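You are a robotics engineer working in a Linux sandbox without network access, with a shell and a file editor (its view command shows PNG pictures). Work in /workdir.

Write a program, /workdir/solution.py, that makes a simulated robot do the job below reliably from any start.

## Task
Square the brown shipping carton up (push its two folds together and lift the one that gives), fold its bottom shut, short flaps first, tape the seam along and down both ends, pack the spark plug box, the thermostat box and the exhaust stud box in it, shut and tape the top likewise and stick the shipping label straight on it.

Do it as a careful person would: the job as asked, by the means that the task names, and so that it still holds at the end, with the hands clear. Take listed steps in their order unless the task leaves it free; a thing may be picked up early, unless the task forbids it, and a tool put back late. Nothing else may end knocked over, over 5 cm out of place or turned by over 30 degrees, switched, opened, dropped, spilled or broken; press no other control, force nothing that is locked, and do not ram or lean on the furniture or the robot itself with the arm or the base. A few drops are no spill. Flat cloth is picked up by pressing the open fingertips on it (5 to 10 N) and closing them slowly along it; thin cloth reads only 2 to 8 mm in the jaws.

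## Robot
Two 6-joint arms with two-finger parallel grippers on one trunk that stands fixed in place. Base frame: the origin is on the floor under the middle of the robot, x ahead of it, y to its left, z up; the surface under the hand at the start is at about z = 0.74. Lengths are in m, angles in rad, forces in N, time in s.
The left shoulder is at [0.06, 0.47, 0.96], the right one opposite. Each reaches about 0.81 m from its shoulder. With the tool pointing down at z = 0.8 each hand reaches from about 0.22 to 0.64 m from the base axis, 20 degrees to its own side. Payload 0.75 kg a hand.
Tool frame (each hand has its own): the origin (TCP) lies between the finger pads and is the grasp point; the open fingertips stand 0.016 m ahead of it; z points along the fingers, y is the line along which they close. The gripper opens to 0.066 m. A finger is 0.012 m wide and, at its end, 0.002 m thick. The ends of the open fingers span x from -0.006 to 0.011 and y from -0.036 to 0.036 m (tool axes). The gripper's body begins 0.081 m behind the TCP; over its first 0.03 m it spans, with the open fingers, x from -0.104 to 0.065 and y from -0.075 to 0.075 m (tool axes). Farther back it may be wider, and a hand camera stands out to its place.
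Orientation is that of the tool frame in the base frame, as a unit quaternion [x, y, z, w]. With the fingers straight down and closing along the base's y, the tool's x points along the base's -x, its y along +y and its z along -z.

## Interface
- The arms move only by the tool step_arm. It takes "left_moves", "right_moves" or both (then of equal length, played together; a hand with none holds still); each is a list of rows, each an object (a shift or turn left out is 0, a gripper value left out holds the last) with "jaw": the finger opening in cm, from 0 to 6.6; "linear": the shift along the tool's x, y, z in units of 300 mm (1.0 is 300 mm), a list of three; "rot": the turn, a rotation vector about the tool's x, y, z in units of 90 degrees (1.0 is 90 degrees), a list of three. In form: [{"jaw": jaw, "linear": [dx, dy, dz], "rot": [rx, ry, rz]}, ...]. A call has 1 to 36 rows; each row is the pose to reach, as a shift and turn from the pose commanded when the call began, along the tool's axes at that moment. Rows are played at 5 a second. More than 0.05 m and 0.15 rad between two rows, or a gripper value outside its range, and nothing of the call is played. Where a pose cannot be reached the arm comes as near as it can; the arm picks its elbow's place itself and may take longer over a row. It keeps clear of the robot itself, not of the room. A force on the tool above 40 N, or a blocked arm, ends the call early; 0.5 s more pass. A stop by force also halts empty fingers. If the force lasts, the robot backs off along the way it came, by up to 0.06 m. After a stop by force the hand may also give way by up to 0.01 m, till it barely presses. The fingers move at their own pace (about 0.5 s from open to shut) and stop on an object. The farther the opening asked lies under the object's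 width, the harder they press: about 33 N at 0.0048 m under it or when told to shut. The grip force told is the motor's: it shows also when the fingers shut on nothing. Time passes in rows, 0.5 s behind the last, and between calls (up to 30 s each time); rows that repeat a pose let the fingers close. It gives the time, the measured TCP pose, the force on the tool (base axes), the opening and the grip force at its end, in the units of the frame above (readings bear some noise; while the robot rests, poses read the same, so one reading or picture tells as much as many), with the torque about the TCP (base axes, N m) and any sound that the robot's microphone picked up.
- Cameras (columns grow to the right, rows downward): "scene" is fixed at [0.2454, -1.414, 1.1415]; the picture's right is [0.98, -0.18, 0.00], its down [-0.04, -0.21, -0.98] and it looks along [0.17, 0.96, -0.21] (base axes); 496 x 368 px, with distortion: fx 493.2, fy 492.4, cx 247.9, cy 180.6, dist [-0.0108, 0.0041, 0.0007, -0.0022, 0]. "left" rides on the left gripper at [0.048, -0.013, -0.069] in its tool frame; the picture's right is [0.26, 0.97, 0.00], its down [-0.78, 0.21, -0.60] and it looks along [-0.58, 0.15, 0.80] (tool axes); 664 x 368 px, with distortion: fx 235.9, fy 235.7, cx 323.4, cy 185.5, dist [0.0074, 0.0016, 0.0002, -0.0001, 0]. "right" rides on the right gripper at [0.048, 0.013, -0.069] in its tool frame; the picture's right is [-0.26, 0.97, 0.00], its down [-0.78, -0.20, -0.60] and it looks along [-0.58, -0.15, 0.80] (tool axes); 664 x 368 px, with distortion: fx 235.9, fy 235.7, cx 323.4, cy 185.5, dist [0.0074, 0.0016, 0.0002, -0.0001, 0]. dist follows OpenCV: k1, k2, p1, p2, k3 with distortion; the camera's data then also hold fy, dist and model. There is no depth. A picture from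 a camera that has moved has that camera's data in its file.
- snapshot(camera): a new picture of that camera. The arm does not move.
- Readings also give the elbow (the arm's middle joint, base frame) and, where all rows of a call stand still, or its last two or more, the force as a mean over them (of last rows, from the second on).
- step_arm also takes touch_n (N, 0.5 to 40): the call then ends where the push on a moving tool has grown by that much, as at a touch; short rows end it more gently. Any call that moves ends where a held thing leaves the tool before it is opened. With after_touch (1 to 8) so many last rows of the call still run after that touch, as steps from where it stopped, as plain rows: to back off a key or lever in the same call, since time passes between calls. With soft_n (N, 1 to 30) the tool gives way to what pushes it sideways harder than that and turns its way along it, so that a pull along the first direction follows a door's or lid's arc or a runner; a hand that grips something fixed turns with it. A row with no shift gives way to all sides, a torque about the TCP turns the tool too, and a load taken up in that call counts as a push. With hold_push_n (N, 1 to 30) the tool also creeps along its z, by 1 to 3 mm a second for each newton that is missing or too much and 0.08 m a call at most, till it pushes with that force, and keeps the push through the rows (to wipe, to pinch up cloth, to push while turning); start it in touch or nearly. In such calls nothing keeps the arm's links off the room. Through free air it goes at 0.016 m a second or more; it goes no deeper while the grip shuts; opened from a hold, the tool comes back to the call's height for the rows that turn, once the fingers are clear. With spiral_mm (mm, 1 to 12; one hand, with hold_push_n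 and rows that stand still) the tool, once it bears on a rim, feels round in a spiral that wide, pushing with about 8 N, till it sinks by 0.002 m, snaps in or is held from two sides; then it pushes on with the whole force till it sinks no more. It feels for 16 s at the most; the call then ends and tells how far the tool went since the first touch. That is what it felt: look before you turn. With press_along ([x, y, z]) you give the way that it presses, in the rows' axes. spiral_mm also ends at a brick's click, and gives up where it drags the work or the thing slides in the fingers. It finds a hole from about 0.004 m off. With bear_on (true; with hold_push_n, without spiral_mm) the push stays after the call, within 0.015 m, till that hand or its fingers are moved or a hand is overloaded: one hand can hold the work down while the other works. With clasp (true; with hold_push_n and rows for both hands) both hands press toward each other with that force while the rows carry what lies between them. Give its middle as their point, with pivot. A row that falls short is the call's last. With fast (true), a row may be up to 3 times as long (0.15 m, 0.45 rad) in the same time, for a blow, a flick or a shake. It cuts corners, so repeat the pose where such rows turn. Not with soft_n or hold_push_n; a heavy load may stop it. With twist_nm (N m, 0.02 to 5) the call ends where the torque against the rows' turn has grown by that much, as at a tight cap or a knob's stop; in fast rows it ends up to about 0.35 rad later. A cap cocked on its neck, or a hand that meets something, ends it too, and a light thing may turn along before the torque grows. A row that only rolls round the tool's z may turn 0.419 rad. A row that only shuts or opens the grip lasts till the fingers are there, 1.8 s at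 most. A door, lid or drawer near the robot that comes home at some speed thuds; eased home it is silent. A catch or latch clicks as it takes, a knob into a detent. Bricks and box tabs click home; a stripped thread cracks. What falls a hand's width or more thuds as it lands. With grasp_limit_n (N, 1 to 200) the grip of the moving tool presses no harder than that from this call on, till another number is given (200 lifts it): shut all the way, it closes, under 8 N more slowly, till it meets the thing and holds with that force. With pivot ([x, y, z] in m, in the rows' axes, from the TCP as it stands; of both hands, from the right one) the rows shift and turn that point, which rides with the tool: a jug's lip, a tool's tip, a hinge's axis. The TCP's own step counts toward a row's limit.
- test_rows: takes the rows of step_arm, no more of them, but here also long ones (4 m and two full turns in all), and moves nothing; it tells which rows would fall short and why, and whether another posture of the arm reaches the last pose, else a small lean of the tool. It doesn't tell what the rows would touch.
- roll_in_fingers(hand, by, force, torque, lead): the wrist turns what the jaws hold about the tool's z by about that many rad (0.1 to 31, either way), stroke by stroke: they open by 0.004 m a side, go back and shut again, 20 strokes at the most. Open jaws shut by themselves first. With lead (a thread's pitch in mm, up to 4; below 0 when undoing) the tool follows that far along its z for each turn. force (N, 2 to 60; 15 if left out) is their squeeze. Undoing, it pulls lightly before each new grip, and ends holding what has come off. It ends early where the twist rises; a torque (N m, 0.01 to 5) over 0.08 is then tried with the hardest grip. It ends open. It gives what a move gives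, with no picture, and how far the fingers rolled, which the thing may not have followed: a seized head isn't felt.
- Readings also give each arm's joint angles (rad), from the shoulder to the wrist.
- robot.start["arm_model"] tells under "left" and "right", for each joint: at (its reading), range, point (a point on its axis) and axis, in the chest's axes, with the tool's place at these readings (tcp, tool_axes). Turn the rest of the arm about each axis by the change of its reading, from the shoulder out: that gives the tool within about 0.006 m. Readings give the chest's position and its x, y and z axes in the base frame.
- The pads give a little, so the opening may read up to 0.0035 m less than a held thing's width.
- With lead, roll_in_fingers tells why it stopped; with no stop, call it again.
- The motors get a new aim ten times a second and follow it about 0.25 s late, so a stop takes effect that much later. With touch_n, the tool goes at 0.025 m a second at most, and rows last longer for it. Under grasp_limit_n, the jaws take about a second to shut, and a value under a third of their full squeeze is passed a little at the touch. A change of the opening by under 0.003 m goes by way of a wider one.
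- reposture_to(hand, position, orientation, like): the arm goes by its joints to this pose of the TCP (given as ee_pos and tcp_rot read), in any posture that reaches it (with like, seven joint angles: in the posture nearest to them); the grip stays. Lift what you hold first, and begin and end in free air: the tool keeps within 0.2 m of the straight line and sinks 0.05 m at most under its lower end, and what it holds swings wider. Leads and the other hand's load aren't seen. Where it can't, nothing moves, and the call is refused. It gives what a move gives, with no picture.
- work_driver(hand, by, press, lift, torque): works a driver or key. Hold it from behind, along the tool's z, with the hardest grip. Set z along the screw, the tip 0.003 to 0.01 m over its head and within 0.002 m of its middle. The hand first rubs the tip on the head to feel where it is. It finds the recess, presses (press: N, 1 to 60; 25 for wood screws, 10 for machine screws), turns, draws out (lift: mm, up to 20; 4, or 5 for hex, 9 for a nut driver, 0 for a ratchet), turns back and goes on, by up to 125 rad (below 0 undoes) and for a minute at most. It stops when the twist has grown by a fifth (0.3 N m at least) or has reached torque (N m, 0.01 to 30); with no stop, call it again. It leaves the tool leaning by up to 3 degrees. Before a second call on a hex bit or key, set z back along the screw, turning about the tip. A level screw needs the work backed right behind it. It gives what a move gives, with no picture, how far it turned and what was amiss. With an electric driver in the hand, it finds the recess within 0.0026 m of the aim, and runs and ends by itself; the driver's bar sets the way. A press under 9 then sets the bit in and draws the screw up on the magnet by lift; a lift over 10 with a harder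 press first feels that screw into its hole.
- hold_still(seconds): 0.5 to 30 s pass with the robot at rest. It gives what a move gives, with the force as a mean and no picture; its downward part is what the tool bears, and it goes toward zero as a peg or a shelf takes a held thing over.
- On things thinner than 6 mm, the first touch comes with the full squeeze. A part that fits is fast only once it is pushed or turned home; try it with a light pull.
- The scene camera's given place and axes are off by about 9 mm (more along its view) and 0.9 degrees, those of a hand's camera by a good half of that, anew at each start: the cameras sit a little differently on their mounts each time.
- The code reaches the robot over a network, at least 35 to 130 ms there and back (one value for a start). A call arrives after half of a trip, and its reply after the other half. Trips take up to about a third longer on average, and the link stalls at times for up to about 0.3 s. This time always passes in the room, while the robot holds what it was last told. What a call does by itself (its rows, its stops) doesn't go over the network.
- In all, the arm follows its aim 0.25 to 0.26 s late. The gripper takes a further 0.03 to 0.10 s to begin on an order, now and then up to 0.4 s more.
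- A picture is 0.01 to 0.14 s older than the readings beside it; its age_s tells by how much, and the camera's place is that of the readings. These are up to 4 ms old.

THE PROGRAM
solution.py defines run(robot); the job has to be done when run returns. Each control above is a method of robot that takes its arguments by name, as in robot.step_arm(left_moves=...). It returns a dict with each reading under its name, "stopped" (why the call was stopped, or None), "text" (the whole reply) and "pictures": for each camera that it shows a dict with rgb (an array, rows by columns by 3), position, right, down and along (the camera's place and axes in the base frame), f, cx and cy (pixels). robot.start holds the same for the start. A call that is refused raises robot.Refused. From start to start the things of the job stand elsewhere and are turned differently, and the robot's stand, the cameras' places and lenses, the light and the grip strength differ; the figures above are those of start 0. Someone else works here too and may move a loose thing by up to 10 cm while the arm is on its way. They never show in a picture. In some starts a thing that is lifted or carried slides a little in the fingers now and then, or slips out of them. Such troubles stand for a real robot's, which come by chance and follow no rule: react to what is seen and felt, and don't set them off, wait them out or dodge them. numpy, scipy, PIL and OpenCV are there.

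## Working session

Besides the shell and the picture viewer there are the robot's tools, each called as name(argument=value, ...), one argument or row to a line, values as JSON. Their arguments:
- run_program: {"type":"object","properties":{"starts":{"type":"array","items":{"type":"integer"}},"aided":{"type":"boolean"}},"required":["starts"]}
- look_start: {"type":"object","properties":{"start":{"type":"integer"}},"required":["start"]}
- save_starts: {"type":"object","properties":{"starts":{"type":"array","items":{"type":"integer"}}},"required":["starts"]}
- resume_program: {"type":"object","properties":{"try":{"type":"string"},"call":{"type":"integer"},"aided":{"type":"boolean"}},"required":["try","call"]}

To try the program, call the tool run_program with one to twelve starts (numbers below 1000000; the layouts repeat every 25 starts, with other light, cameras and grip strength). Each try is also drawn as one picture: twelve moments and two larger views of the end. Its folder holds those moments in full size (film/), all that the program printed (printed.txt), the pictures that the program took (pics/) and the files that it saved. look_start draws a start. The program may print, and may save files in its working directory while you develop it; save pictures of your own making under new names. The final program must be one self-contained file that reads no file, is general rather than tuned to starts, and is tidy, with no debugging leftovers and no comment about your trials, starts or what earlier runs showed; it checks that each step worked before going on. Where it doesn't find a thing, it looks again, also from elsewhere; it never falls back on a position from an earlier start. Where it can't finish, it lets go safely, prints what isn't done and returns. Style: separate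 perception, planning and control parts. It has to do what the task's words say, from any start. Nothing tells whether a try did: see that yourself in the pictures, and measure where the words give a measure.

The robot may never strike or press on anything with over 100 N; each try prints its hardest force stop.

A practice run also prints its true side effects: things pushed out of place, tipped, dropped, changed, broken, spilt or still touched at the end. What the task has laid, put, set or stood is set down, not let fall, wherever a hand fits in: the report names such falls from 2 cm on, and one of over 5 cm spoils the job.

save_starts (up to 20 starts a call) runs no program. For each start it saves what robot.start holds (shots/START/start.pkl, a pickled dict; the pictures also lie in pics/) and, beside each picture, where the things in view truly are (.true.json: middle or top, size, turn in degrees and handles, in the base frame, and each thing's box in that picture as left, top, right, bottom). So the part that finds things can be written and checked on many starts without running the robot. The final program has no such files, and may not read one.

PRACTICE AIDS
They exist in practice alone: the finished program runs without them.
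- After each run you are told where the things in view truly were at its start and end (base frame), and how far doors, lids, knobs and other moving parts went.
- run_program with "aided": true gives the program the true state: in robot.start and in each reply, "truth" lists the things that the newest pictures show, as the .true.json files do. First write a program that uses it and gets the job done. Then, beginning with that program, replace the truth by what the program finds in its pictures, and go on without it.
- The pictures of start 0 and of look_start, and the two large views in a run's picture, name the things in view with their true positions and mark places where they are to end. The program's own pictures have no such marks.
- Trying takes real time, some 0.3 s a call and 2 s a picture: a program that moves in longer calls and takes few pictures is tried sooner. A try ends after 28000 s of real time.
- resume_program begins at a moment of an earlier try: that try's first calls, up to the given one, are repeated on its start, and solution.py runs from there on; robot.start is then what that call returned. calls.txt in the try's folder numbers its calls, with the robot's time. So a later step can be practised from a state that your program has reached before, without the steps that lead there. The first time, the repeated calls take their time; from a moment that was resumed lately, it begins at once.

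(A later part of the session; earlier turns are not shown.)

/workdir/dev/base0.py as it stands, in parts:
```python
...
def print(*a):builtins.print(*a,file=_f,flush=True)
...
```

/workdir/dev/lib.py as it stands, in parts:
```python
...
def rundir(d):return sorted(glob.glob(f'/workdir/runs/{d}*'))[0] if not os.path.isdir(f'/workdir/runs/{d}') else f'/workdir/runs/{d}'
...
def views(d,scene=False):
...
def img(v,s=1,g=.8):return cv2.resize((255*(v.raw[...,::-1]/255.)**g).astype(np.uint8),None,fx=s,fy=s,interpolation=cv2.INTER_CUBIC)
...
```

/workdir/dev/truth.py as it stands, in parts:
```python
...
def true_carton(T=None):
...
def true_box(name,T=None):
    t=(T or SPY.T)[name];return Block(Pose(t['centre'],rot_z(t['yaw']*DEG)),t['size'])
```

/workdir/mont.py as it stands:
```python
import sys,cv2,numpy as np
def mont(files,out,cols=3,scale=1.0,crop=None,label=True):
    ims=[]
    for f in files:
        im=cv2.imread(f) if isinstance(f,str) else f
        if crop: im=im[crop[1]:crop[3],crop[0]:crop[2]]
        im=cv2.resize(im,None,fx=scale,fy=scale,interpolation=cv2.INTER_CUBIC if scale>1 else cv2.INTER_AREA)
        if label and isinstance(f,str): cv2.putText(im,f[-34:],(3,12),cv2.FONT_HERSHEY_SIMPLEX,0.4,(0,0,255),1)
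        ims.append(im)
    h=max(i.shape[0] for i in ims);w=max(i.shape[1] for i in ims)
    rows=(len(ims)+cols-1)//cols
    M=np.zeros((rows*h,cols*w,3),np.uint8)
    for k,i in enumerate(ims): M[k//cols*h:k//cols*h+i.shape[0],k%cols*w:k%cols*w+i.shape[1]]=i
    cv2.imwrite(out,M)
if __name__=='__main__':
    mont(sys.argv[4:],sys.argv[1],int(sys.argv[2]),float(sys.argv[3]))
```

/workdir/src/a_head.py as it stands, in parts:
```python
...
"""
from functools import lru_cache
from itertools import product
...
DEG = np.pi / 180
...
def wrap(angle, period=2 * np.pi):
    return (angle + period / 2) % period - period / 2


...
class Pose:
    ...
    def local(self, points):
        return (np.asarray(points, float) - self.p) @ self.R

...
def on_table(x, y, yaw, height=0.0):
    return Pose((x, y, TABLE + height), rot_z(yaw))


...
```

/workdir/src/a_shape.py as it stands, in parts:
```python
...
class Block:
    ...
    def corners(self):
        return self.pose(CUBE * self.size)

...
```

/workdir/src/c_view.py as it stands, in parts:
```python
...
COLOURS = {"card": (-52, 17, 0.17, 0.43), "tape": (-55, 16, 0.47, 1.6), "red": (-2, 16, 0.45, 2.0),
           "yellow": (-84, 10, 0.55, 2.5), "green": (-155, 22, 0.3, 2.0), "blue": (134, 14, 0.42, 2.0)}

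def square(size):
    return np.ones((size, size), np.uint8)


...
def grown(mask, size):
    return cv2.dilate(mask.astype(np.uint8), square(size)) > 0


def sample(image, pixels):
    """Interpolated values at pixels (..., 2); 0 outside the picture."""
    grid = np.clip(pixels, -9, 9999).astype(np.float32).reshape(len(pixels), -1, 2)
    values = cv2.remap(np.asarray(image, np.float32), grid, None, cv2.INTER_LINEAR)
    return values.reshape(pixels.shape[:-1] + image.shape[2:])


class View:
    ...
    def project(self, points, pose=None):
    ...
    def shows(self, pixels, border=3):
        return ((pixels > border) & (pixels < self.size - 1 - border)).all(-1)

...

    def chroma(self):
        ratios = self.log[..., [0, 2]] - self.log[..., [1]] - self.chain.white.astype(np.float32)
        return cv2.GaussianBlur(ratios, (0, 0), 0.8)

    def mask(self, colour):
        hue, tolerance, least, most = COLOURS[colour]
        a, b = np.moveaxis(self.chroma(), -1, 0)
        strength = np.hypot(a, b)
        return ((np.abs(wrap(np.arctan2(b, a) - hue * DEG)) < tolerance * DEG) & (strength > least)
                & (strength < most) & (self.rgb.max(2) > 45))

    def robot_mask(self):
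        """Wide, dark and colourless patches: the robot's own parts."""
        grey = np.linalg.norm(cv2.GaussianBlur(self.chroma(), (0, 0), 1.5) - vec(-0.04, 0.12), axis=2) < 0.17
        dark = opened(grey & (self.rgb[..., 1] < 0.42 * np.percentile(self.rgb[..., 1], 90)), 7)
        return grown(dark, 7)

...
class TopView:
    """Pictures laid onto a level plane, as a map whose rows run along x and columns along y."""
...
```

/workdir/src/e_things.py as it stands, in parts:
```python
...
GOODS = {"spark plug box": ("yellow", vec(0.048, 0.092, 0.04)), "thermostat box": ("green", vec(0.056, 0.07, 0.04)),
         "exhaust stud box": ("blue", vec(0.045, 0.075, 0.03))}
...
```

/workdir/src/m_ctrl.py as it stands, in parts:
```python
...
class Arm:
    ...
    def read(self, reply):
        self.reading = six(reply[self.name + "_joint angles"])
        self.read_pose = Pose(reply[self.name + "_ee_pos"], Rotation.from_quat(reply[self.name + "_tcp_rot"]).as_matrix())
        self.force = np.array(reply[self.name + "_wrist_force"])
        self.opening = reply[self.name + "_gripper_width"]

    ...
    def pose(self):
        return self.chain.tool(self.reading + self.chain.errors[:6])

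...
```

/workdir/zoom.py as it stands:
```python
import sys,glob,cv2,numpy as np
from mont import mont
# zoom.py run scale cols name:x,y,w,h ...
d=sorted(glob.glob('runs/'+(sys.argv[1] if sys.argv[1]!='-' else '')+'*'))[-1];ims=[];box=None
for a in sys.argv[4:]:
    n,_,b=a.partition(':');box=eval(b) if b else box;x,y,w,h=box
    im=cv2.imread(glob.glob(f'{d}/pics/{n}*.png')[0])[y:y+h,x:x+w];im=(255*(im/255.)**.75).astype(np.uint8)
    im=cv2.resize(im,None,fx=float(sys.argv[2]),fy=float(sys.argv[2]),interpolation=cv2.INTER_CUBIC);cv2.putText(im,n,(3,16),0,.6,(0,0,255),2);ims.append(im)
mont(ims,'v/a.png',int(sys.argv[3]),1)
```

```bash
cd /workdir && grep -n "^def " dev/old2.py && awk '/^def (sq5|over5|pinch|stand2|short2|long2)\(/{p=1} /^def /{if($0 !~ /^def (sq5|over5|pinch|stand2|short2|long2)\(/)p=0} p' dev/old2.py; cat dev/dry.py dev/dry0.py; cat zs.sh; ls runs | tail -30; df -h /workdir | tail -1
```

```text
1:def wall():
3:def gunrep(t):
9:def gunpick(J):
16:def gunlay(J):
29:def sq5(J):
55:def over5(J):
70:def clasp_hand(K,k,u,v,tau,gap,flip=1):
74:def krep(t):
76:def stand1(J):
91:def guntest(J):
102:def pinch(K,k,end,x,depth,slant,angle):
105:def stand2(J):
119:def short1(J):
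132:def short2(J):
148:def long1(J):
162:def push(paths,n=1,speed=SLOW):
170:def shift1(J):
177:def long2(J):
191:def gunpick2(J):
198:def tape1(J):
211:def true_gun():
215:def gunat(x,z,lean):return JOB.S@Pose((x,0,z),axes(-EY,-EZ)@rot_z(lean*DEG))@JOB.grip
216:def trep(t):
219:def tape2(J):
226:def tape2b(J):
232:def tape3(J):
238:def tape4(J):
243:def tape5(J):
247:def cutA(J):
def sq5(J):
    c=J.control;L,R=J.arms;C=J.C=J.calibration.carton;az=C.yaw;K=vec(-.001,0,.016);W=.055
    sg=np.sign(pointing(az+np.pi,1,90*DEG)[2,1]);up=vec(.004,sg*(W/2+.001),.016);lo=vec(.004,-sg*W/2,.016)
    def right(p,dip=69,pt=lo):
        RR=pointing(az+np.pi,dip*DEG,90*DEG);return Pose(C(p)-RR@pt,RR)
    def left(p,dip=67):
        RL=pointing(az,dip*DEG);return Pose(C(p)-RL@K,RL)
    def rep(t):note(t,(C.local(L.pose(K))*1e3).round(1),(C.local(R.pose(lo))*1e3).round(1),(C.local(R.pose(up))*1e3).round(),*[(a.force@C.R).round() for a in J.arms],'wall',wall(),(C.local(SPY.T['carton']['centre'])*1e3).round(),SPY.T['carton']['yaw'])
    H=FLAT_HALF
    c.travel({L:Swing(left((-H-.012,0,.1))),R:Swing(right((H+.014,0,.12)))},jaws={L:0.06,R:W})
    c.travel({L:left((-H-.012,0,.015)),R:right((H+.014,0,.015))},BRISK,within=.001)
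    c.move({L:left((-H-.010,0,.001)),R:right((H+.014,0,-.003))},CREEP);rep('table')
    zl,zr=C.local(L.pose(K))[2],C.local(R.pose(lo))[2]+.008
    c.move({L:left((-H-.002,0,zl-.0005))},CREEP)
    c.travel({R:right((H+.007,0,zr))},CREEP,within=.0007);rep('ready')
    c.move({R:right((H-.004,0,zr))},CREEP);rep('touch')
    for d,z in ((10,2),(15,5),(20,8),(25,10)):
        c.move({R:right((H-d*1e-3,0,zr+z*1e-3))},CREEP);rep(d)
        if wall()>4:break
    if wall()<=4:raise Failure('shut')
    piv=vec(FLAT_HALF-WIDTH,0,BOARD)
    def notch(a):return piv+WIDTH*vec(np.cos(a*DEG),0,np.sin(a*DEG))+vec(np.interp(a,[6,30,60,90],[-d*1e-3,-.008,-.003,0]),0,np.interp(a,[6,30,60],[-.001,-.003,-.006]))
    def arc(a):return right(notch(a),np.interp(a,[6,60],[69,55]))
    A=vec(6,20,45,75,94)
    for a,b in zip(A,A[1:]):
        c.move({R:lambda s:arc(a+s*(b-a)),L:left((-H-.002,0,zl+np.interp(b,[6,45,100],[-.0005,.002,.003])),np.interp(b,[6,45,100],[67,47,41]))},SLOW);rep('arc %.0f'%b)
def over5(J):
    c=J.control;L,R=J.arms;C=J.C;az=C.yaw;K=vec(-.001,0,.016);W=.055;piv=vec(FLAT_HALF-WIDTH,0,BOARD)
    sg=np.sign(pointing(az+np.pi,1,90*DEG)[2,1]);up=vec(.004,sg*(W/2+.001),.016);lo=vec(.004,-sg*W/2,.016)
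    def right(p,dip=69,pt=lo):
        RR=pointing(az+np.pi,dip*DEG,90*DEG);return Pose(C(p)-RR@pt,RR)
    def rep(t):note(t,(C.local(R.pose(lo))*1e3).round(1),(C.local(R.pose(up))*1e3).round(),((R.pose.p-R.aim.p)@C.R*1e3).round(),(R.force@C.R).round(),'wall',wall(),(C.local(SPY.T['carton']['centre'])*1e3).round(),SPY.T['carton']['yaw'])
    def top(a,press,shift=0):return right(piv+WIDTH*vec(np.cos(a*DEG),0,np.sin(a*DEG))+vec(shift-W,0,BOARD-press),np.interp(a,[94,110],[92,100]),up)
    p=C.local(R.aim(lo))
    c.move({R:lambda s:right(p,55+s*31)},SLOW);rep('land')
    c.move({R:top(94,.015)},CREEP);rep('press');scene()
    c.move({L:L.aim-.1*L.aim.R[:,2]},SLOW);rep('left off')
    A=vec(94,110,130,110,90,70);S=[0,0,.02,.02,.02,.02];Pr=[.015,.015,.008,.004,.002,0]
    for k in range(5):c.move({R:lambda s:top(*[np.interp(k+s,range(6),X) for X in(A,Pr,S)])},SLOW);rep(A[k+1])
    c.move({R:R.aim+.06*EZ},SLOW);rep('up')
    scene();SPY.hold_still(seconds=5);angles()
def pinch(K,k,end,x,depth,slant,angle):
    F=K.flap(k,end,angle);R=axes(vec(np.sin(slant),0,-np.cos(slant)),x=EX)
    return F@tips_at(vec(x,-BOARD/2,FLAP-depth),R)
def stand2(J):
    c=J.control;L,R=J.arms;K0=true_carton()
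    def hold(K,a):return pinch(K,2,0,-.02,.03,48*DEG,a*DEG)
    P=hold(K0,-12)
    c.travel({R:Swing(P-.06*P.R[:,2]+.06*EZ),L:Swing(rest_pose(L.chain))},jaws={R:.04})
    c.queue({R:P-.06*P.R[:,2]-.005*EZ});c.travel({R:P},SLOW,within=.002);krep('near');scene()
    c.grip({R:0});krep('pinched');note(R.opening)
    P0=K0.pose;P1=on_table(.37,-.035,-86*DEG,.127)
    def at(s):
        K=Carton(P0.toward(P1,s),K0.skew);low=min(b.corners[:,2].min() for b in K.panels())
        K.pose=K.pose+(TABLE+.012*min(1,s*2)-low)*EZ;return hold(K,-12*max(0,1-4*s))
    for k in range(2):c.move({R:lambda s:at((k+s)/2)},BRISK);krep('turn');scene()
    c.move({R:R.aim-.013*EZ},CREEP);krep('down')
    c.grip({R:.04});c.move({R:R.aim-.08*R.aim.R[:,2]});krep('free');scene()
def short2(J):
    c=J.control;L,R=J.arms;K0=true_carton();WK={L:3,R:1}
    def hand(a,ang,gap=0):
        K=Carton(K0.pose@Pose(R=rot_z(np.interp(ang,[0,70],[0,-.25*(np.pi/2-K0.skew)]))),np.interp(ang,[0,70],[K0.skew,np.pi/2]));W=K.wall(WK[a])
        r=np.interp(ang,[0,45,90,150],[.055,.055,.04,.034]);dip=np.interp(ang,[0,90,130],[45,70,85])
        RR=pointing(heading(W.R[:,1]),dip*DEG,-a.chain.side*90*DEG)
        return Pose(K.flap(WK[a],0,ang*DEG)((0,-BOARD-.002-gap,r))-RR@FINGERTIP,RR)
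    c.travel({a:Swing(hand(a,0,gap=.05)+.04*EZ) for a in J.arms},jaws={L:.002,R:.002})
    c.travel({a:hand(a,0,gap=.01) for a in J.arms},SLOW,within=.002)
    A=[0,90,158,70]
    for p,q in zip(A,A[1:]):
        try:push({a:(lambda s,a=a:hand(a,p+s*(q-p))) for a in J.arms},2 if q>p else 0);krep(q)
        except Blocked:krep('blocked');break
        if q==90:K0=true_carton()
        if q in(130,70):scene()
    c.move({a:a.aim-.1*a.aim.R[:,2] for a in J.arms});scene();krep('end')
def long2(J):
    c=J.control;L,R=J.arms;K=true_carton() if SPY.t>100 else J.K;WK={L:2,R:0};az=K.pose.yaw
    def hand(a,ang,gap=0):
        F=K.flap(WK[a],0,ang*DEG)
        RR=pointing(az-np.interp(ang,[0,70],[22,10])*DEG,40*DEG,-90*DEG) if a is L else pointing(az+90*DEG,60*DEG)
        return Pose(F((0,-BOARD-.005-gap,.058))-RR@FINGERTIP,RR)
    c.travel({a:Swing(hand(a,0,gap=.025)+.045*EZ) for a in J.arms},jaws={L:.002,R:.066})
    c.travel({a:hand(a,0,gap=.012) for a in J.arms},SLOW,within=.002)
    A=[0,15,45,70,100,20]
    for p,q in zip(A,A[1:]):
        c.move({a:(lambda s,a=a:hand(a,p+s*(q-p))) for a in J.arms},SLOW);krep(q)
        if q in(15,100):scene()
    c.travel({a:a.aim+.05*EZ for a in J.arms});J.rest(L,R)
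GRIP=tips_at(vec(-.172,.035,-.023),pointing(0,57*DEG))
import os,sys,pickle
os.makedirs('/tmp/dry',exist_ok=True);os.chdir('/tmp/dry');open('out.txt','w')
G={'__name__':'sol'};exec(compile(open('/workdir/solution.py').read(),'/workdir/solution.py','exec'),G)
import numpy as np
d,ck=G['RESUME'];L=pickle.load(open(f'/workdir/runs/{d}/log.pkl','rb'))
class Fake:
    Refused=RuntimeError
    start=dict({k:v for k,v in L[-1]['state'].items() if 'reach' not in k},pictures={})
    t=1.
    def step_arm(s,**k):
        r=dict(s.start);s.t+=0.6+0.2*len(k.get('left_moves',[]));r['time_s']=s.t;r['stopped']=None
        for a in G['JOB'].arms:
            r[a.name+'_joint angles']=list(np.insert(a.goal,2,0));r[a.name+'_gripper_width']=max(a.jaw,float(os.environ.get('W',0.003)))
        return r
    hold_still=reposture_to=step_arm
    def snapshot(s,camera):
        for e in L[::-1]:
            if camera in e['r']['pictures']:return dict(pictures=e['r']['pictures'])
        return dict(pictures=pickle.load(open('/workdir/shots/0/start.pkl','rb'))['pictures'])
G['run'](Fake());o=open('out.txt').read();o=''.join(l+'\n' for l in o.split('\n') if 'text taken' not in l and l);print(o[o.index('Traceback'):][-900:] if 'Traceback' in o else o[-int(os.environ.get('N',40)):])
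if os.environ.get('Q'):
    for e in G['SPY'].log:
        if e['kind']=='step_arm':print(e['n'],*[np.degrees(q).round().astype(int) for q in e['aim'].values()])
import os,sys,pickle
os.makedirs('/tmp/dry',exist_ok=True);os.chdir('/tmp/dry');open('out.txt','w')
G={'__name__':'sol'};exec(compile(open('/workdir/solution.py').read(),'/workdir/solution.py','exec'),G)
import numpy as np
L=[e for e in pickle.load(open(f'/workdir/runs/006_start14/log.pkl','rb')) if e['kind']=='snapshot'];L=L+L
class Fake:
    Refused=RuntimeError
    start=pickle.load(open('/workdir/shots/14/start.pkl','rb'))
    def step_arm(s,**k):return dict(L[0]['state'],pictures={},stopped=None)
    hold_still=reposture_to=step_arm
    def snapshot(s,camera):
        while camera not in L[0]['r']['pictures']:L.pop(0)
        return dict(pictures=L.pop(0)['r']['pictures'])
G['run'](Fake());print(open('out.txt').read()[-600:])
# zs.sh box scale cols : zoom all scene pics of the last run
d=$(ls -d runs/* | tail -1); python3 zoom.py - $2 $3 $(ls $d/pics/*scene.png | xargs -n1 basename | cut -d_ -f1 | sed "1s/\$/:$1/")
025_start14
026_start14
027_start14
028_start14
029_start14
030_start14
031_start14
032_start14
033_start14
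034_start14
035_start14
036_start14
037_start14
038_start14
039_start14
040_start14
041_start14
042_start14
043_start0
043_start1
043_start10
043_start11
043_start2
043_start3
043_start4
043_start5
043_start6
043_start7
043_start8
043_start9
/dev/vda        252G   13G   69G  16% /
```

View /workdir/start0/pics/000_scene.png

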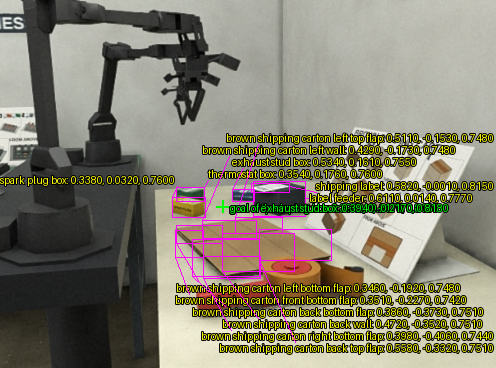

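```bash
cd /workdir && cat > dev/c1.py <<'E'
exec(open('/workdir/dev/lib.py').read())
import re
for s in range(12):
    d='043_start%d'%s;V=views(d);T=V[-1].T
    o=open(rundir(d)+'/out.txt').read();m=re.search(r'\[\(\[(.*?)\]\)\]',o);pl=np.array(eval(m.group(1)))
    # truth with most parts
    best=max(V,key=lambda v:sum(1 for x in v.T.values() if x['n']==v.n and 'now' in x))
    K=true_carton(best.T);C=on_table(*pl)
    print(s,pl.round(3),'err',(C.local(K.pose.p)*1e3).round(1),'yaw err %.2f'%(wrap(K.pose.yaw-pl[2],np.pi)/DEG),'skew %.1f'%(K.skew/DEG),K.err.round(4))
print(open(rundir('043_start3')+'/out.txt').read())
print({k:{a:b for a,b in v.items() if a!='box'} for k,v in T.items() if 'flap' not in k})
E
python3 dev/c1.py
```

```text
0 [ 0.462 -0.282 -1.336] err [-3.7 -6.3  6.3] yaw err 0.06 skew 2.0 0.0022
1 [ 0.44  -0.182 -1.895] err [0.5 2.9 6.5] yaw err -0.46 skew 2.0 0.0024
2 [ 0.401 -0.151 -1.769] err [1.4 0.4 6.4] yaw err 0.07 skew 2.0 0.0022
3 [ 0.463 -0.251 -1.736] err [-1.5 -0.3  6.3] yaw err 0.14 skew 2.0 0.0023
4 [ 0.485 -0.25  -1.527] err [-2.9 -4.3  6.3] yaw err 0.90 skew 2.0 0.0022
5 [ 0.396 -0.203 -1.228] err [-1.5 10.1  6.4] yaw err 0.46 skew 2.0 0.0023
6 [ 0.392 -0.308 -2.258] err [-0.3 -0.6  6.4] yaw err 0.51 skew 2.0 0.0022
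7 [ 0.382 -0.208 -1.508] err [2.2 3.5 6.5] yaw err -0.56 skew 2.0 0.0024
8 [ 0.345 -0.134 -1.588] err [-1.8  1.4  6.3] yaw err -0.02 skew 2.0 0.0023
9 [ 0.437 -0.185 -1.82 ] err [-0.1 -6.8  6.3] yaw err -0.08 skew 2.0 0.0023
10 [ 0.287 -0.244 -1.51 ] err [-2.3 -1.8  6.2] yaw err 0.31 skew 2.0 0.0024
11 [ 0.396 -0.205 -1.093] err [-2.   0.5  6.4] yaw err -0.13 skew 2.0 0.0022
[30 49s] calibration [0.9157 0.9855 0.9487 0.9888 0.9936 0.9699 0.7626 0.9456 0.9551 0.9912 0.9817 0.9397] [([0.4631, -0.2506, -1.7359])] [0.2 -0 0 -0.5 0.2 0.3 2.3 3.6 2.3 -7.4 18.6 -2.6] [0.5 0.1 -0.3 -1.7 0.9 -0.4 -0.6 -3.3 -1.5 1 -3.4 1.5]
[33 56s] cpu 3.3
[34 58s] CHECKPOINT calibrate

{'carton': {'name': 'brown shipping carton', 'centre': [0.361, -0.136, 0.742], 'size': [0.22, 0.101, 0.004], 'yaw': -63.0, 'tilt': 0, 'foot_top_z': [0.74, 0.743], 'n': 33}, 'spark plug box': {'name': 'spark plug box', 'centre': [0.306, 0.112, 0.76], 'size': [0.048, 0.092, 0.04], 'yaw': 92.0, 'tilt': 0, 'foot_top_z': [0.74, 0.78], 'n': 33}, 'inside': {'name': 'brown shipping carton inside', 'top': [0.321, -0.157, 0.818], 'size': [0.208, 0.138], 'yaw': -63.0, 'n': 33}, 'thermostat box': {'name': 'thermostat box', 'centre': [0.369, 0.272, 0.76], 'size': [0.056, 0.07, 0.04], 'yaw': 39.0, 'tilt': 0, 'foot_top_z': [0.74, 0.78], 'n': 33}, 'exhaust stud box': {'name': 'exhaust stud box', 'centre': [0.399, 0.055, 0.755], 'size': [0.045, 0.075, 0.03], 'yaw': 11.0, 'tilt': 0, 'foot_top_z': [0.74, 0.77], 'n': 33}, 'shipping label': {'name': 'shipping label', 'centre': [0.533, 0.076, 0.815], 'size': [0.064, 0.1, 0.0], 'yaw': -64.0, 'tilt': 0, 'foot_top_z': [0.814, 0.816], 'n': 33}, 'red tape gun': {'name': 'red tape gun', 'centre': [0.404, -0.536, 0.769], 'size': [0.307, 0.125, 0.058], 'yaw': 10.0, 'tilt': 0, 'foot_top_z': [0.74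, 0.798], 'handles': [[0.315, -0.569, 0.769]], 'n': 33}, 'right wall': {'name': 'brown shipping carton right wall', 'centre': [0.446, -0.301, 0.744], 'moves': 'turns', 'axis': [-0.89, -0.46, 0.0], 'pivot': [0.411, -0.234, 0.743], 'now': 2.0, 'shut_open': [90.0, 0.0], 'n': 33}, 'back wall': {'name': 'brown shipping carton back wall', 'centre': [0.43, -0.269, 0.751], 'moves': 'turns', 'axis': [-0.89, -0.46, 0.0], 'pivot': [0.48, -0.367, 0.749], 'now': 178.0, 'shut_open': [90.0, 0.0], 'n': 33}, 'left wall': {'name': 'brown shipping carton left wall', 'centre': [0.345, -0.105, 0.748], 'moves': 'turns', 'axis': [-0.89, -0.46, 0.0], 'pivot': [0.379, -0.172, 0.749], 'now': 2.0, 'shut_open': [90.0, 0.0], 'n': 33}, 'label feeder': {'name': 'label feeder', 'centre': [0.562, 0.09, 0.777], 'size': [0.12, 0.118, 0.075], 'yaw': -64.0, 'tilt': 0, 'foot_top_z': [0.74, 0.815], 'n': 33}}
```

```bash
cd /workdir && ls shots | tr '\n' ' '; grep -v "!!" runs/021_start14/out.txt | cut -c1-170 | head -20; cat mont.py; cat > dev/c2.py <<'E'
exec(open('/workdir/dev/lib.py').read())
ims=[]
for s in map(int,sys.argv[1:]):
    V=views('043_start%d'%s)
    top=TopView(0.0,cell=0.004,x=(0.05,0.95),y=(-0.85,0.65));S=[];W=[]
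    for v in V:
        px=v.project(top.points);S.append(sample(v.rgb,px));W.append((sample(~v.robot_mask(),px)>.9)&(v.pose.local(top.points)[...,2]>0.05))
    S=np.array(S);W=np.array(W);S[~W]=np.nan
    m=np.nan_to_num(np.nanmedian(S,0))[::-1,::-1,::-1].astype(np.uint8).copy();cv2.putText(m,str(s),(5,20),0,.6,(0,0,255));ims.append(m)
cv2.imwrite('v/a.png',np.vstack([np.hstack(ims[i:i+4]) for i in range(0,len(ims),4)]))
E
python3 dev/c2.py 0 1 2 3 4 5 6 7 8 9 10 11 2>/dev/null
```

```text
0 1 10 11 12 13 14 15 16 17 18 19 2 20 21 22 23 24 3 4 5 6 7 8 9 [37 68s] table [-195.9   -0.3    5.8] [198.5  -0.6   0.7] [146.  -0.  21.] [-16.  -6.  13.] [ 0. -8. 14.] wall 2.0 [-76.  -1.   2.] -72.0
[42 73s] ready [-189.1    0.8    5.7] [192.1   1.5  10.4] [140.   1.  30.] [-11.  -4.   4.] [ 0. -3. -6.] wall 2.0 [-76.  -1.   2.] -72.0
[43 74s] touch [-189.3    0.8    5.1] [184.    2.5  10.1] [132.   3.  30.] [-11.  -3.   4.] [ 4. 15. -7.] wall 2.0 [-77.  -2.   2.] -71.0
[44 75s] 10 [-188.6    1.1    5.7] [183.7   2.   10.3] [131.   3.  30.] [-11.  -3.   6.] [ 9. 16. -9.] wall 2.0 [-78.  -3.   3.] -71.0
[45 76s] 15 [-188.6    1.1    5.7] [182.9   2.2  14.5] [130.   3.  34.] [-10.  -2.   6.] [12. 17. -7.] wall 2.0 [-78.  -3.   3.] -71.0
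[46 77s] 20 [-189.     0.9    5.6] [182.5   1.7  16.7] [130.   2.  36.] [-10.  -2.   7.] [12. 10. -8.] wall 2.0 [-79.  -2.   4.] -71.0
[47 78s] 25 [-189.1    0.8    5.5] [181.2   2.7  19.1] [129.   3.  38.] [-11.  -2.   9.] [16. 10. -9.] wall 5.3 [-79.  -2.   2.] -71.0
[48 80s] arc 20 [-188.5    1.6    7. ] [176.    2.6  54.7] [124.   2.  77.] [-3.  2. 11.] [ 8.  1. -9.] wall 17.0 [-79.  -2.   5.] -71.0
[49 85s] arc 45 [-187.6    2.1    8.4] [145.8   2.3 106.6] [ 97.   3. 135.] [-3.  1.  6.] [ 5. -0. -7.] wall 43.8 [-76.  -2.   4.] -71.0
[50 88s] arc 75 [-187.8    3.1    8.1] [ 81.    4.1 147.9] [ 35.   4. 180.] [-3.  1.  8.] [ 4. -1. -2.] wall 74.3 [-76.  -0.   5.] -71.0
[51 90s] arc 94 [-187.2    3.5    8.9] [ 26.9   4.  155. ] [-19.   4. 187.] [2. 1. 3.] [  4. -14.   8.] wall 95.8 [-75.  -1.   5.] -71.0
[51 90s] cpu 0.2
[51 90s] CHECKPOINT sq5
[52 94s] land [ 27.1   4.7 156.3] [-29.   5. 161.] [3. 5. 9.] [  6. -13.   6.] wall 95.9 [-74.   0.   5.] -71.0
[53 96s] press [ 24.    5.9 160.6] [-32.   6. 159.] [-1.  5. 18.] [  4. -12.  14.] wall 97.0 [-74.   0.   5.] -71.0
[55 99s] left off [ 23.7   5.8 158.7] [-32.   6. 157.] [-2.  5. 16.] [ 3. -7. 14.] wall 95.8 [-72.   1.   2.] -71.0
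[56 100s] 110.0 [-20.1   4.9 155.5] [-75.   5. 147.] [-4.  5. 13.] [  6. -15.   7.] wall 113.0 [-72.   1.   2.] -71.0
[57 102s] 130.0 [-34.    5.8 127. ] [-89.   6. 118.] [-3.  6.  8.] [-4.  4.  8.] wall 133.1 [-42.   2.   2.] -72.0
[58 104s] Traceback (most recent call last):
  File "solution.py", line 970, in run
import sys,cv2,numpy as np
def mont(files,out,cols=3,scale=1.0,crop=None,label=True):
    ims=[]
    for f in files:
        im=cv2.imread(f) if isinstance(f,str) else f
        if crop: im=im[crop[1]:crop[3],crop[0]:crop[2]]
        im=cv2.resize(im,None,fx=scale,fy=scale,interpolation=cv2.INTER_CUBIC if scale>1 else cv2.INTER_AREA)
        if label and isinstance(f,str): cv2.putText(im,f[-34:],(3,12),cv2.FONT_HERSHEY_SIMPLEX,0.4,(0,0,255),1)
        ims.append(im)
    h=max(i.shape[0] for i in ims);w=max(i.shape[1] for i in ims)
    rows=(len(ims)+cols-1)//cols
    M=np.zeros((rows*h,cols*w,3),np.uint8)
    for k,i in enumerate(ims): M[k//cols*h:k//cols*h+i.shape[0],k%cols*w:k%cols*w+i.shape[1]]=i
    cv2.imwrite(out,M)
if __name__=='__main__':
    mont(sys.argv[4:],sys.argv[1],int(sys.argv[2]),float(sys.argv[3]))
```

View /workdir/v/a.png

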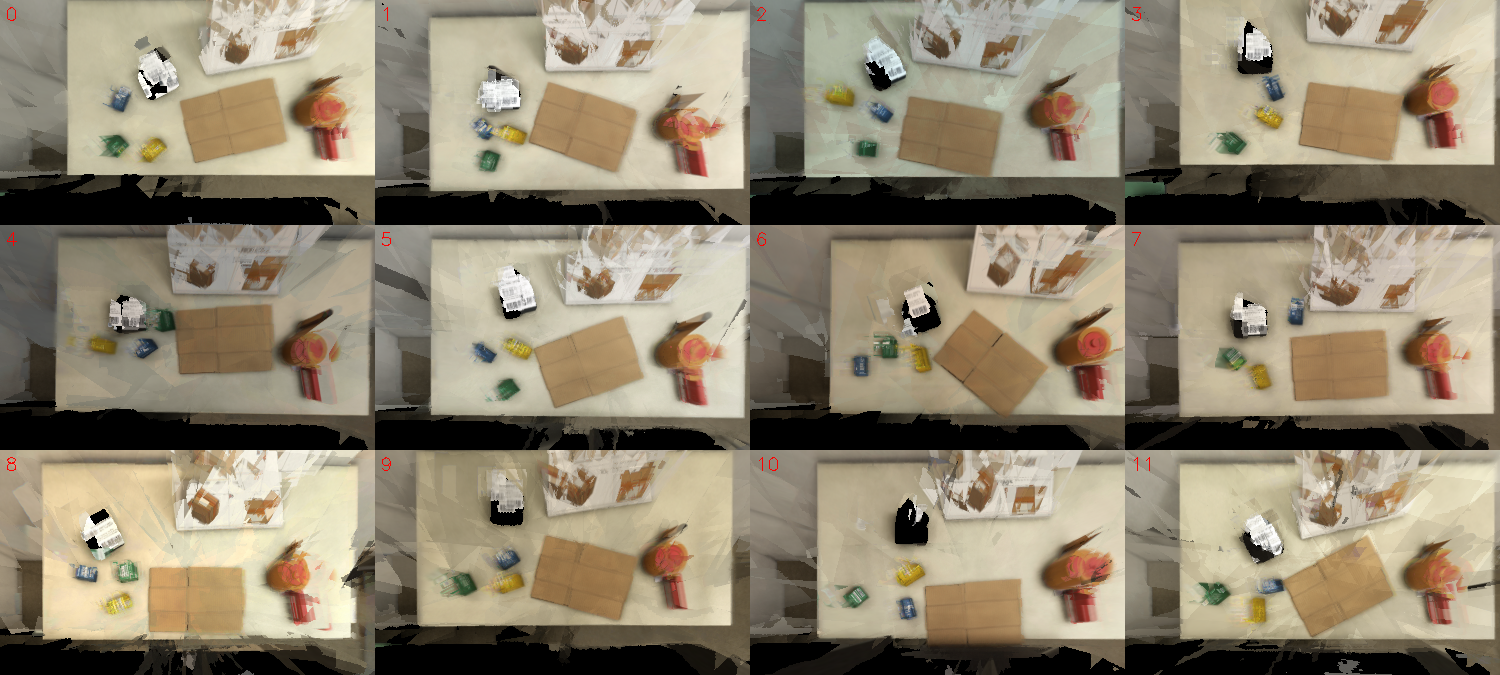

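```bash
cd /workdir && cat > dev/c3.py <<'E'
exec(open('/workdir/dev/lib.py').read())
rows=[]
for s in range(12):
    V=views('043_start%d'%s);v=V[-2];row=[];ch=v.chroma();txt=''
    for n in GOODS:
        b=true_box(n,V[-1].T);c=v.project(b.pose.p);M=np.float32([[1.5,0,60-1.5*c[0]],[0,1.5,60-1.5*c[1]]])
        row.append(cv2.warpAffine(img(v),M,(120,120),flags=cv2.INTER_CUBIC))
        m=np.zeros(ch.shape[:2],np.uint8);cv2.fillConvexPoly(m,cv2.convexHull(v.project(b.corners).astype(np.int32)),1);m=cv2.erode(m,square(7))>0
        x=ch[m];st=np.hypot(*x.T);h=np.degrees(np.arctan2(x[:,1],x[:,0]))[st>np.percentile(st,40)]
        txt+=' | %s h %s st %s'%(n[:2],np.percentile(h,[5,50,95]).round(),np.percentile(st,[10,50,90]).round(2))
    print(s,txt);rows.append(np.vstack(row))
cv2.imwrite('v/a.png',np.hstack(rows))
E
python3 dev/c3.py
```

```text
0  | sp h [-83. -82.  97.] st [0.07 0.19 0.93] | th h [-176. -160.  171.] st [0.1  0.13 0.49] | ex h [117. 130. 134.] st [0.09 0.29 0.51]
1  | sp h [-83.  85. 117.] st [0.02 0.04 0.6 ] | th h [-175. -161.  175.] st [0.1  0.14 0.5 ] | ex h [108. 123. 130.] st [0.1  0.19 0.47]
2  | sp h [-83. -81. -79.] st [0.07 0.78 1.19] | th h [-175. -163.  177.] st [0.1  0.15 0.51] | ex h [115. 128. 135.] st [0.11 0.28 0.51]
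3  | sp h [-83. -67. 108.] st [0.01 0.09 1.12] | th h [-177. -161.  173.] st [0.09 0.13 0.53] | ex h [119. 129. 136.] st [0.09 0.27 0.47]
4  | sp h [-83. -81. -74.] st [0.07 0.44 1.14] | th h [-167. -147.  129.] st [0.02 0.11 0.57] | ex h [ 39. 106. 132.] st [0.02 0.06 0.25]
5  | sp h [-87. -69. 108.] st [0.01 0.02 0.69] | th h [-176. -160.  166.] st [0.1  0.18 0.47] | ex h [112. 128. 133.] st [0.09 0.2  0.48]
6  | sp h [-83.  82. 105.] st [0.04 0.07 1.12] | th h [-173. -117.  142.] st [0.02 0.05 0.41] | ex h [111. 126. 131.] st [0.1  0.24 0.52]
7  | sp h [-84. -83. 107.] st [0.06 0.14 0.83] | th h [-176. -160.  174.] st [0.1  0.14 0.48] | ex h [ 86.  95. 132.] st [0.01 0.1  0.23]
8  | sp h [-103.  -94.  114.] st [0.13 0.22 0.83] | th h [-175. -154.  168.] st [0.16 0.26 0.5 ] | ex h [119. 130. 133.] st [0.14 0.26 0.51]
9  | sp h [-84. -77.  14.] st [0.03 0.05 1.  ] | th h [-175. -157.  162.] st [0.1  0.23 0.6 ] | ex h [114. 127. 135.] st [0.1  0.26 0.48]
10  | sp h [-32.  58.  86.] st [0.02 0.04 0.06] | th h [-176. -159.  176.] st [0.11 0.15 0.53] | ex h [114. 125. 134.] st [0.12 0.22 0.46]
11  | sp h [-87. -85. -74.] st [0.1  0.44 0.86] | th h [-175. -156.  165.] st [0.11 0.17 0.58] | ex h [-59.  46. 131.] st [0.01 0.02 0.22]
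```

View /workdir/v/a.png

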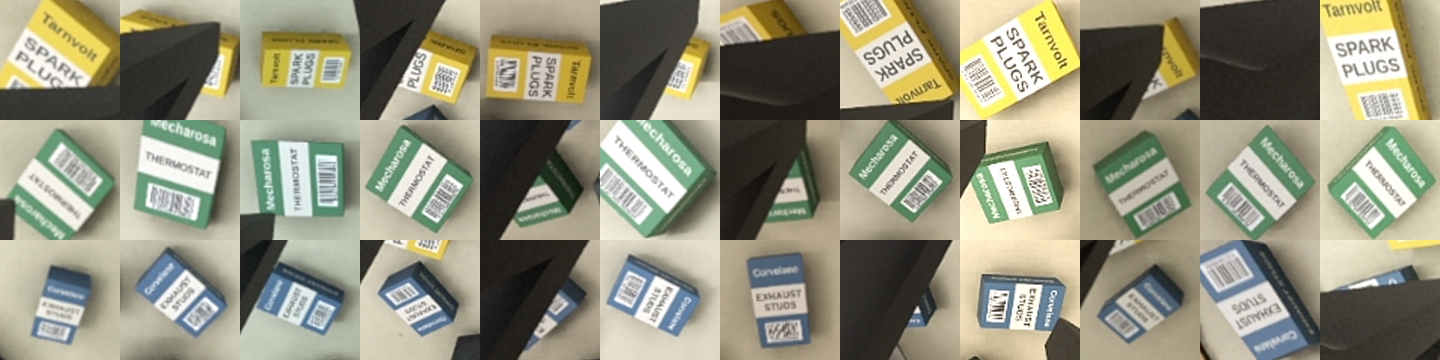

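```bash
cd /workdir && python3 - <<'E'
import re
s=open('src/c_view.py').read()
s=s.replace('"yellow": (-84, 10, 0.55, 2.5), "green": (-155, 22, 0.3, 2.0), "blue": (134, 14, 0.42, 2.0)}','"yellow": (-90, 16, 0.45, 2.5), "green": (-158, 22, 0.26, 2.0), "blue": (131, 11, 0.27, 2.0)}')
s=s.replace('''    def chroma(self):''','''    @cached_property
    def chroma(self):''').replace('self.chroma()','self.chroma').replace('''    def robot_mask(self):''','''    @cached_property
    def robot_mask(self):''').replace('robot_mask()','robot_mask')
open('src/c_view.py','w').write(s)
for f in('src/d_calib.py','src/e_things.py'):
    s=open(f).read().replace('robot_mask()','robot_mask');open(f,'w').write(s)
s=open('src/a_head.py').read().replace('import lru_cache','import cached_property, lru_cache');open('src/a_head.py','w').write(s)
E
cat > dev/c3.py <<'E'
exec(open('/workdir/dev/lib.py').read())
ims=[]
for s,i in((0,0),(2,16),(4,5),(8,16),(6,2),(9,12)):
    v=views('043_start%d'%s)[i];im=img(v)
    for c,col in(('yellow',(0,0,255)),('green',(255,0,255)),('blue',(0,255,255))):im[v.mask(c)]=col
    m=v.robot_mask;im[grown(m,3)&~m]=(0,255,0);ims.append(im)
mont(ims,'v/a.png',2)
E
python3 dev/c3.py
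```

```text
(no output)
```

View /workdir/v/a.png

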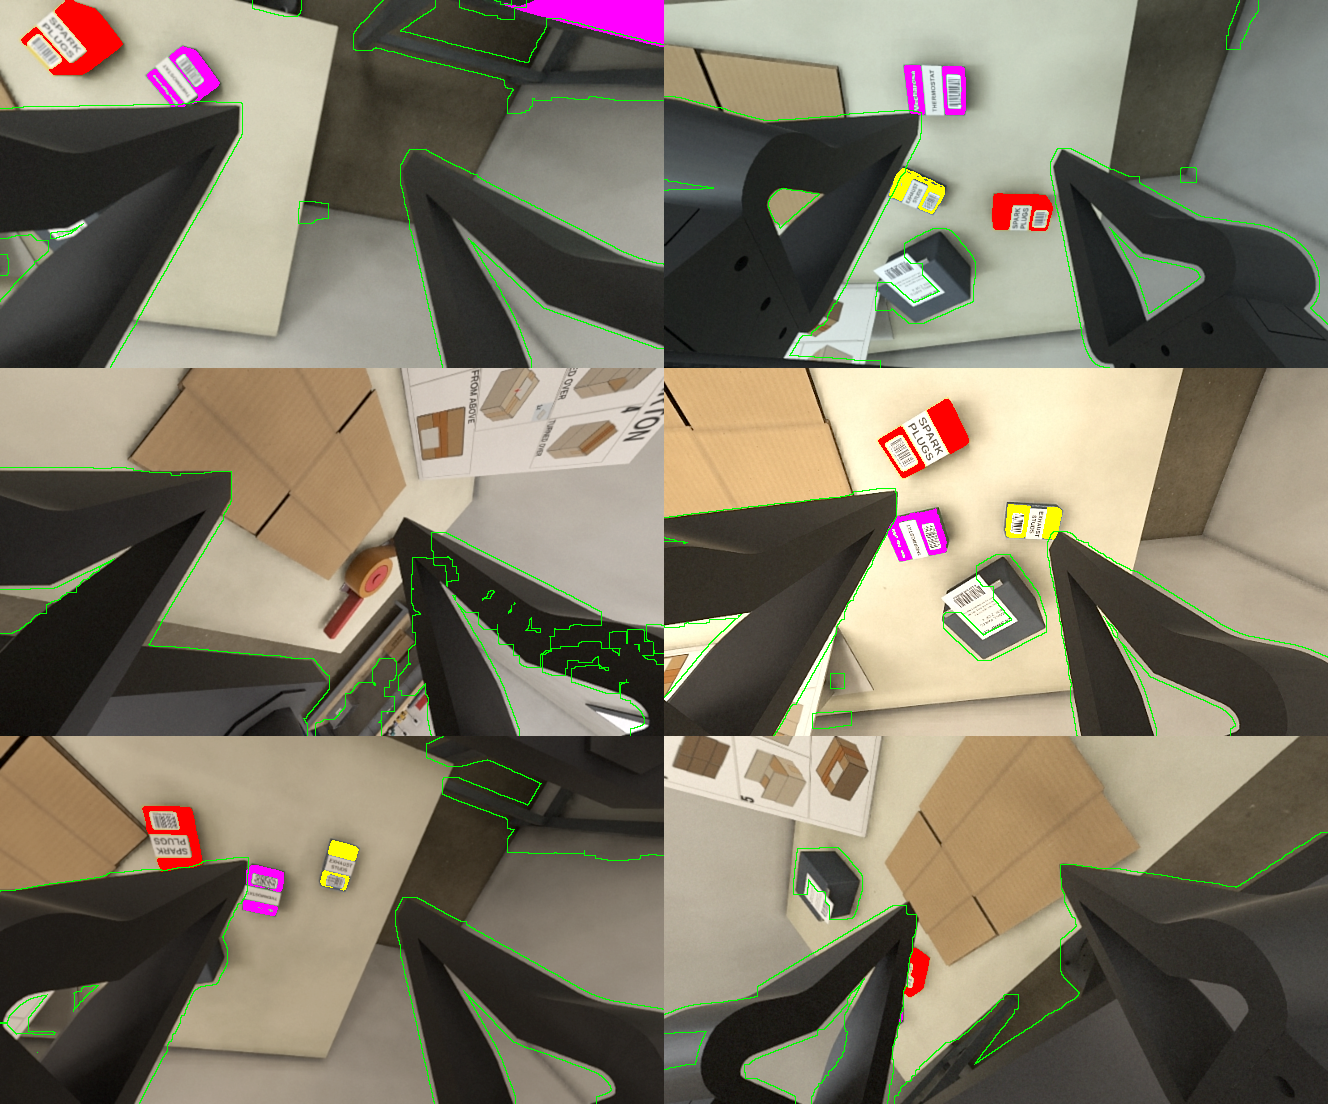

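```bash
cd /workdir && cat > dev/c3.py <<'E'
exec(open('/workdir/dev/lib.py').read())
V=views('042');print([(v.n,v.chain.name[0]) for v in V])
ims=[]
for v in V:
    if v.n in map(int,sys.argv[1:]):
        im=img(v);cv2.putText(im,str(v.n),(5,20),0,.6,(0,0,255));ims.append(im)
if ims:mont(ims,'v/a.png',2)
E
python3 dev/c3.py
```

```text
[(404, 'r'), (408, 'r'), (412, 'r'), (414, 'r'), (420, 'r'), (426, 'l'), (444, 'l'), (482, 'r'), (484, 'l'), (485, 'r'), (489, 'l'), (490, 'r'), (494, 'l'), (495, 'r'), (497, 'l'), (498, 'r'), (512, 'r'), (513, 'l'), (519, 'r'), (534, 'r')]
```

```bash
cd /workdir && python3 dev/c3.py 404 408 414 420 484 485 489 490 >/dev/null
```

```text
(no output)
```

View /workdir/v/a.png

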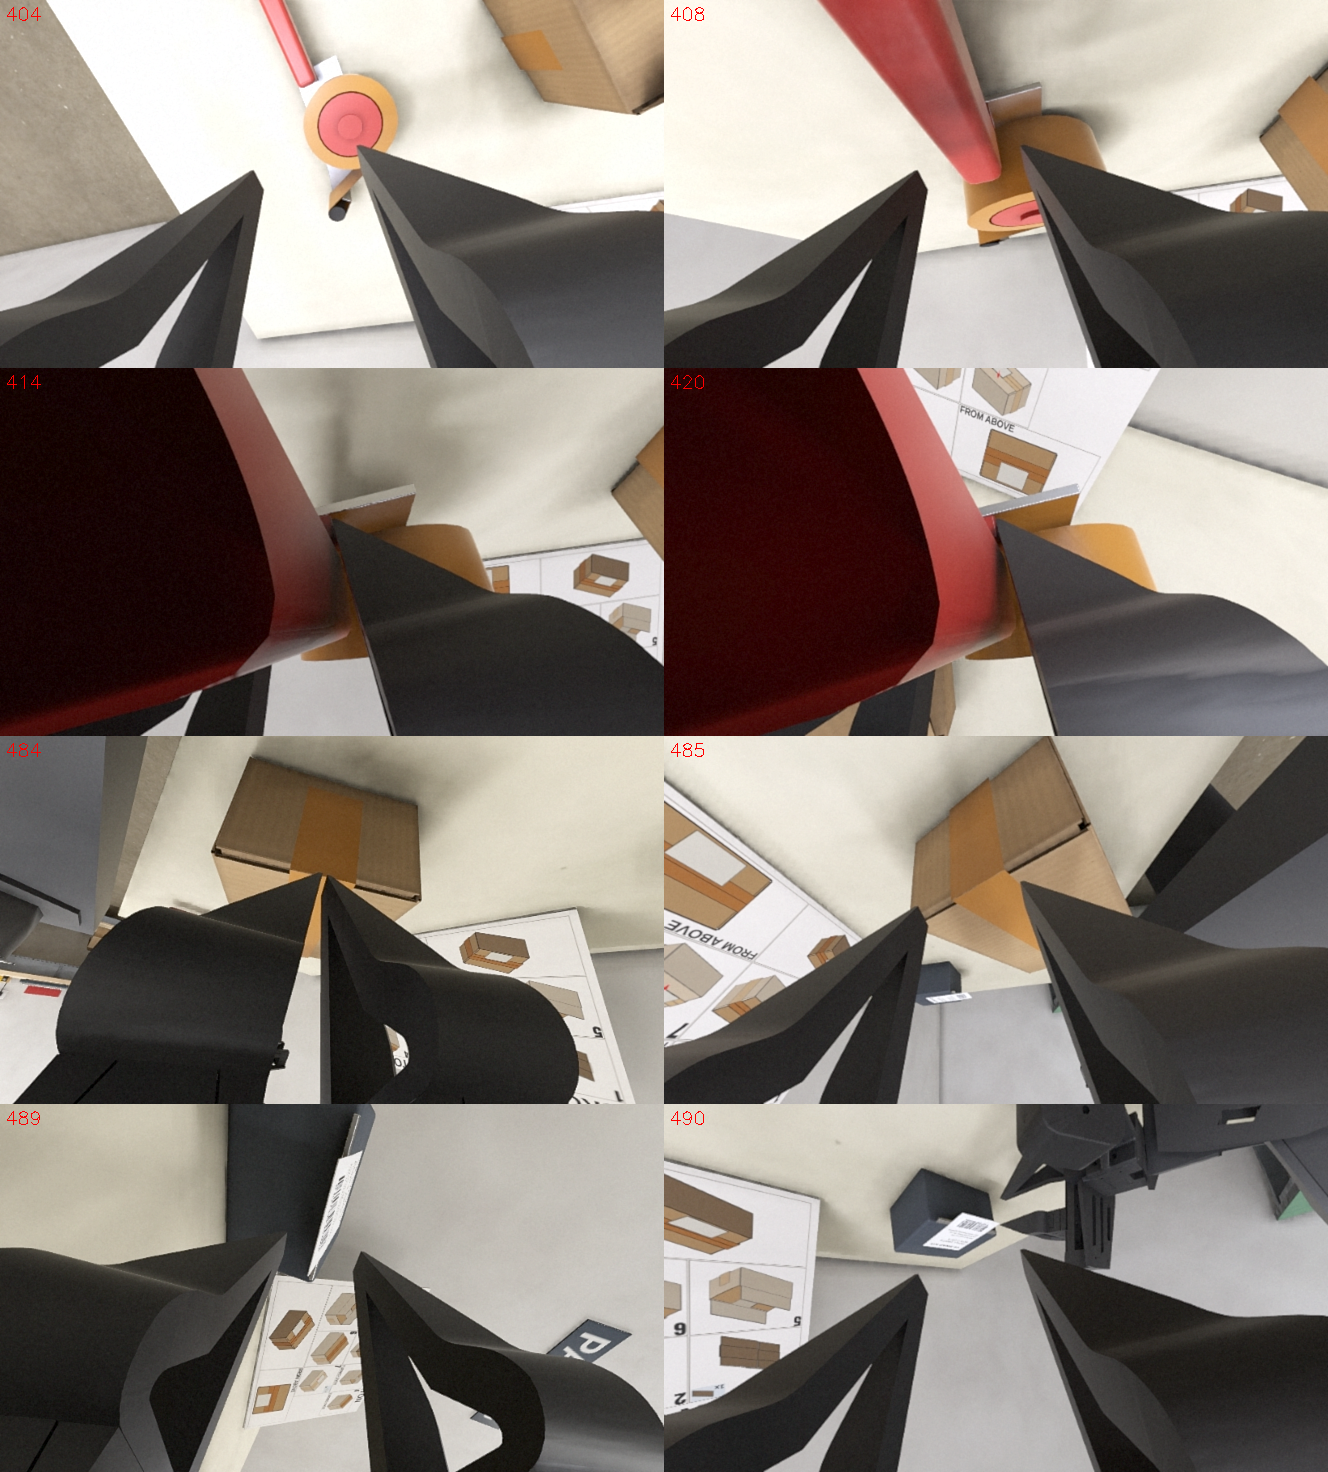

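```bash
cd /workdir && cat >> dev/lib.py <<'E'
def crop(v,P,half=.1,size=330,blocks=(),pts=()):
    c=v.project(P);z=v.pose.local(P)[2];s=size/2/(half*v.focal[0]/z);M=np.float32([[s,0,size/2-s*c[0]],[0,s,size/2-s*c[1]]])
    im=cv2.warpAffine(img(v,1,.7),M,(size,size),flags=cv2.INTER_CUBIC)
    f=lambda X:np.round(np.clip(v.project(X)*s+M[:,2],-3e3,3e3)*16).astype(np.int32)
    for b in blocks:
        for k in([0,1,3,2],[4,5,7,6],[0,1,5,4],[2,3,7,6]):cv2.polylines(im,[f(b.corners[k])],True,(0,255,0),1,cv2.LINE_AA,4)
    for p in pts:cv2.polylines(im,[cv2.convexHull(f(p))],True,(255,0,0),1,cv2.LINE_AA,4)
    return im
E
cat > dev/c3.py <<'E'
exec(open('/workdir/dev/lib.py').read())
A=[];B=[]
for s in range(12):
    V=views('043_start%d'%s)
    for n in list(GOODS)+['red tape gun','carton','label feeder']:
        P=np.array([v.T[n]['centre'] for v in V if n in v.T])
        if np.ptp(P,axis=0).max()>.003:print(s,n,'moved',P[0],P[-1])
    for n,O in(('label feeder',A),('red tape gun',B)):
        b=true_box(n,V[-1].T)
        for v in V:
            px=v.project(b.corners*.8+.2*b.pose.p)
            if v.shows(px).all() and px[:,1].max()<175:O.append((np.linalg.norm(v.pose.p-b.pose.p),crop(v,b.pose.p,.1 if O is A else .17,blocks=[b]+[true_box('shipping label',V[-1].T)]*(O is A))))
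    print(s,true_box('label feeder',V[-1].T).pose.local(V[-1].T['shipping label']['centre']).round(3),V[-1].T['red tape gun']['size'],end=';')
print(len(A),len(B))
mont([i for _,i in sorted(A,key=lambda a:a[0])[:8:2]]+[i for _,i in sorted(B,key=lambda a:a[0])[:24:6]],'v/a.png',4)
E
python3 dev/c3.py
```

```text
0 [ 0.    -0.033  0.038] [0.307, 0.125, 0.058];1 [-0.    -0.033  0.038] [0.307, 0.125, 0.058];2 [ 0.001 -0.033  0.038] [0.307, 0.125, 0.058];3 [-0.    -0.033  0.038] [0.307, 0.125, 0.058];4 [-0.    -0.033  0.038] [0.307, 0.125, 0.058];5 [-0.    -0.033  0.038] [0.307, 0.125, 0.058];6 [-0.    -0.033  0.038] [0.307, 0.125, 0.058];7 [ 0.    -0.033  0.038] [0.307, 0.125, 0.058];8 [ 0.001 -0.033  0.038] [0.307, 0.125, 0.058];9 [-0.    -0.033  0.038] [0.307, 0.125, 0.058];10 [-0.001 -0.033  0.038] [0.307, 0.125, 0.058];11 [-0.    -0.032  0.038] [0.307, 0.125, 0.058];7 5
```

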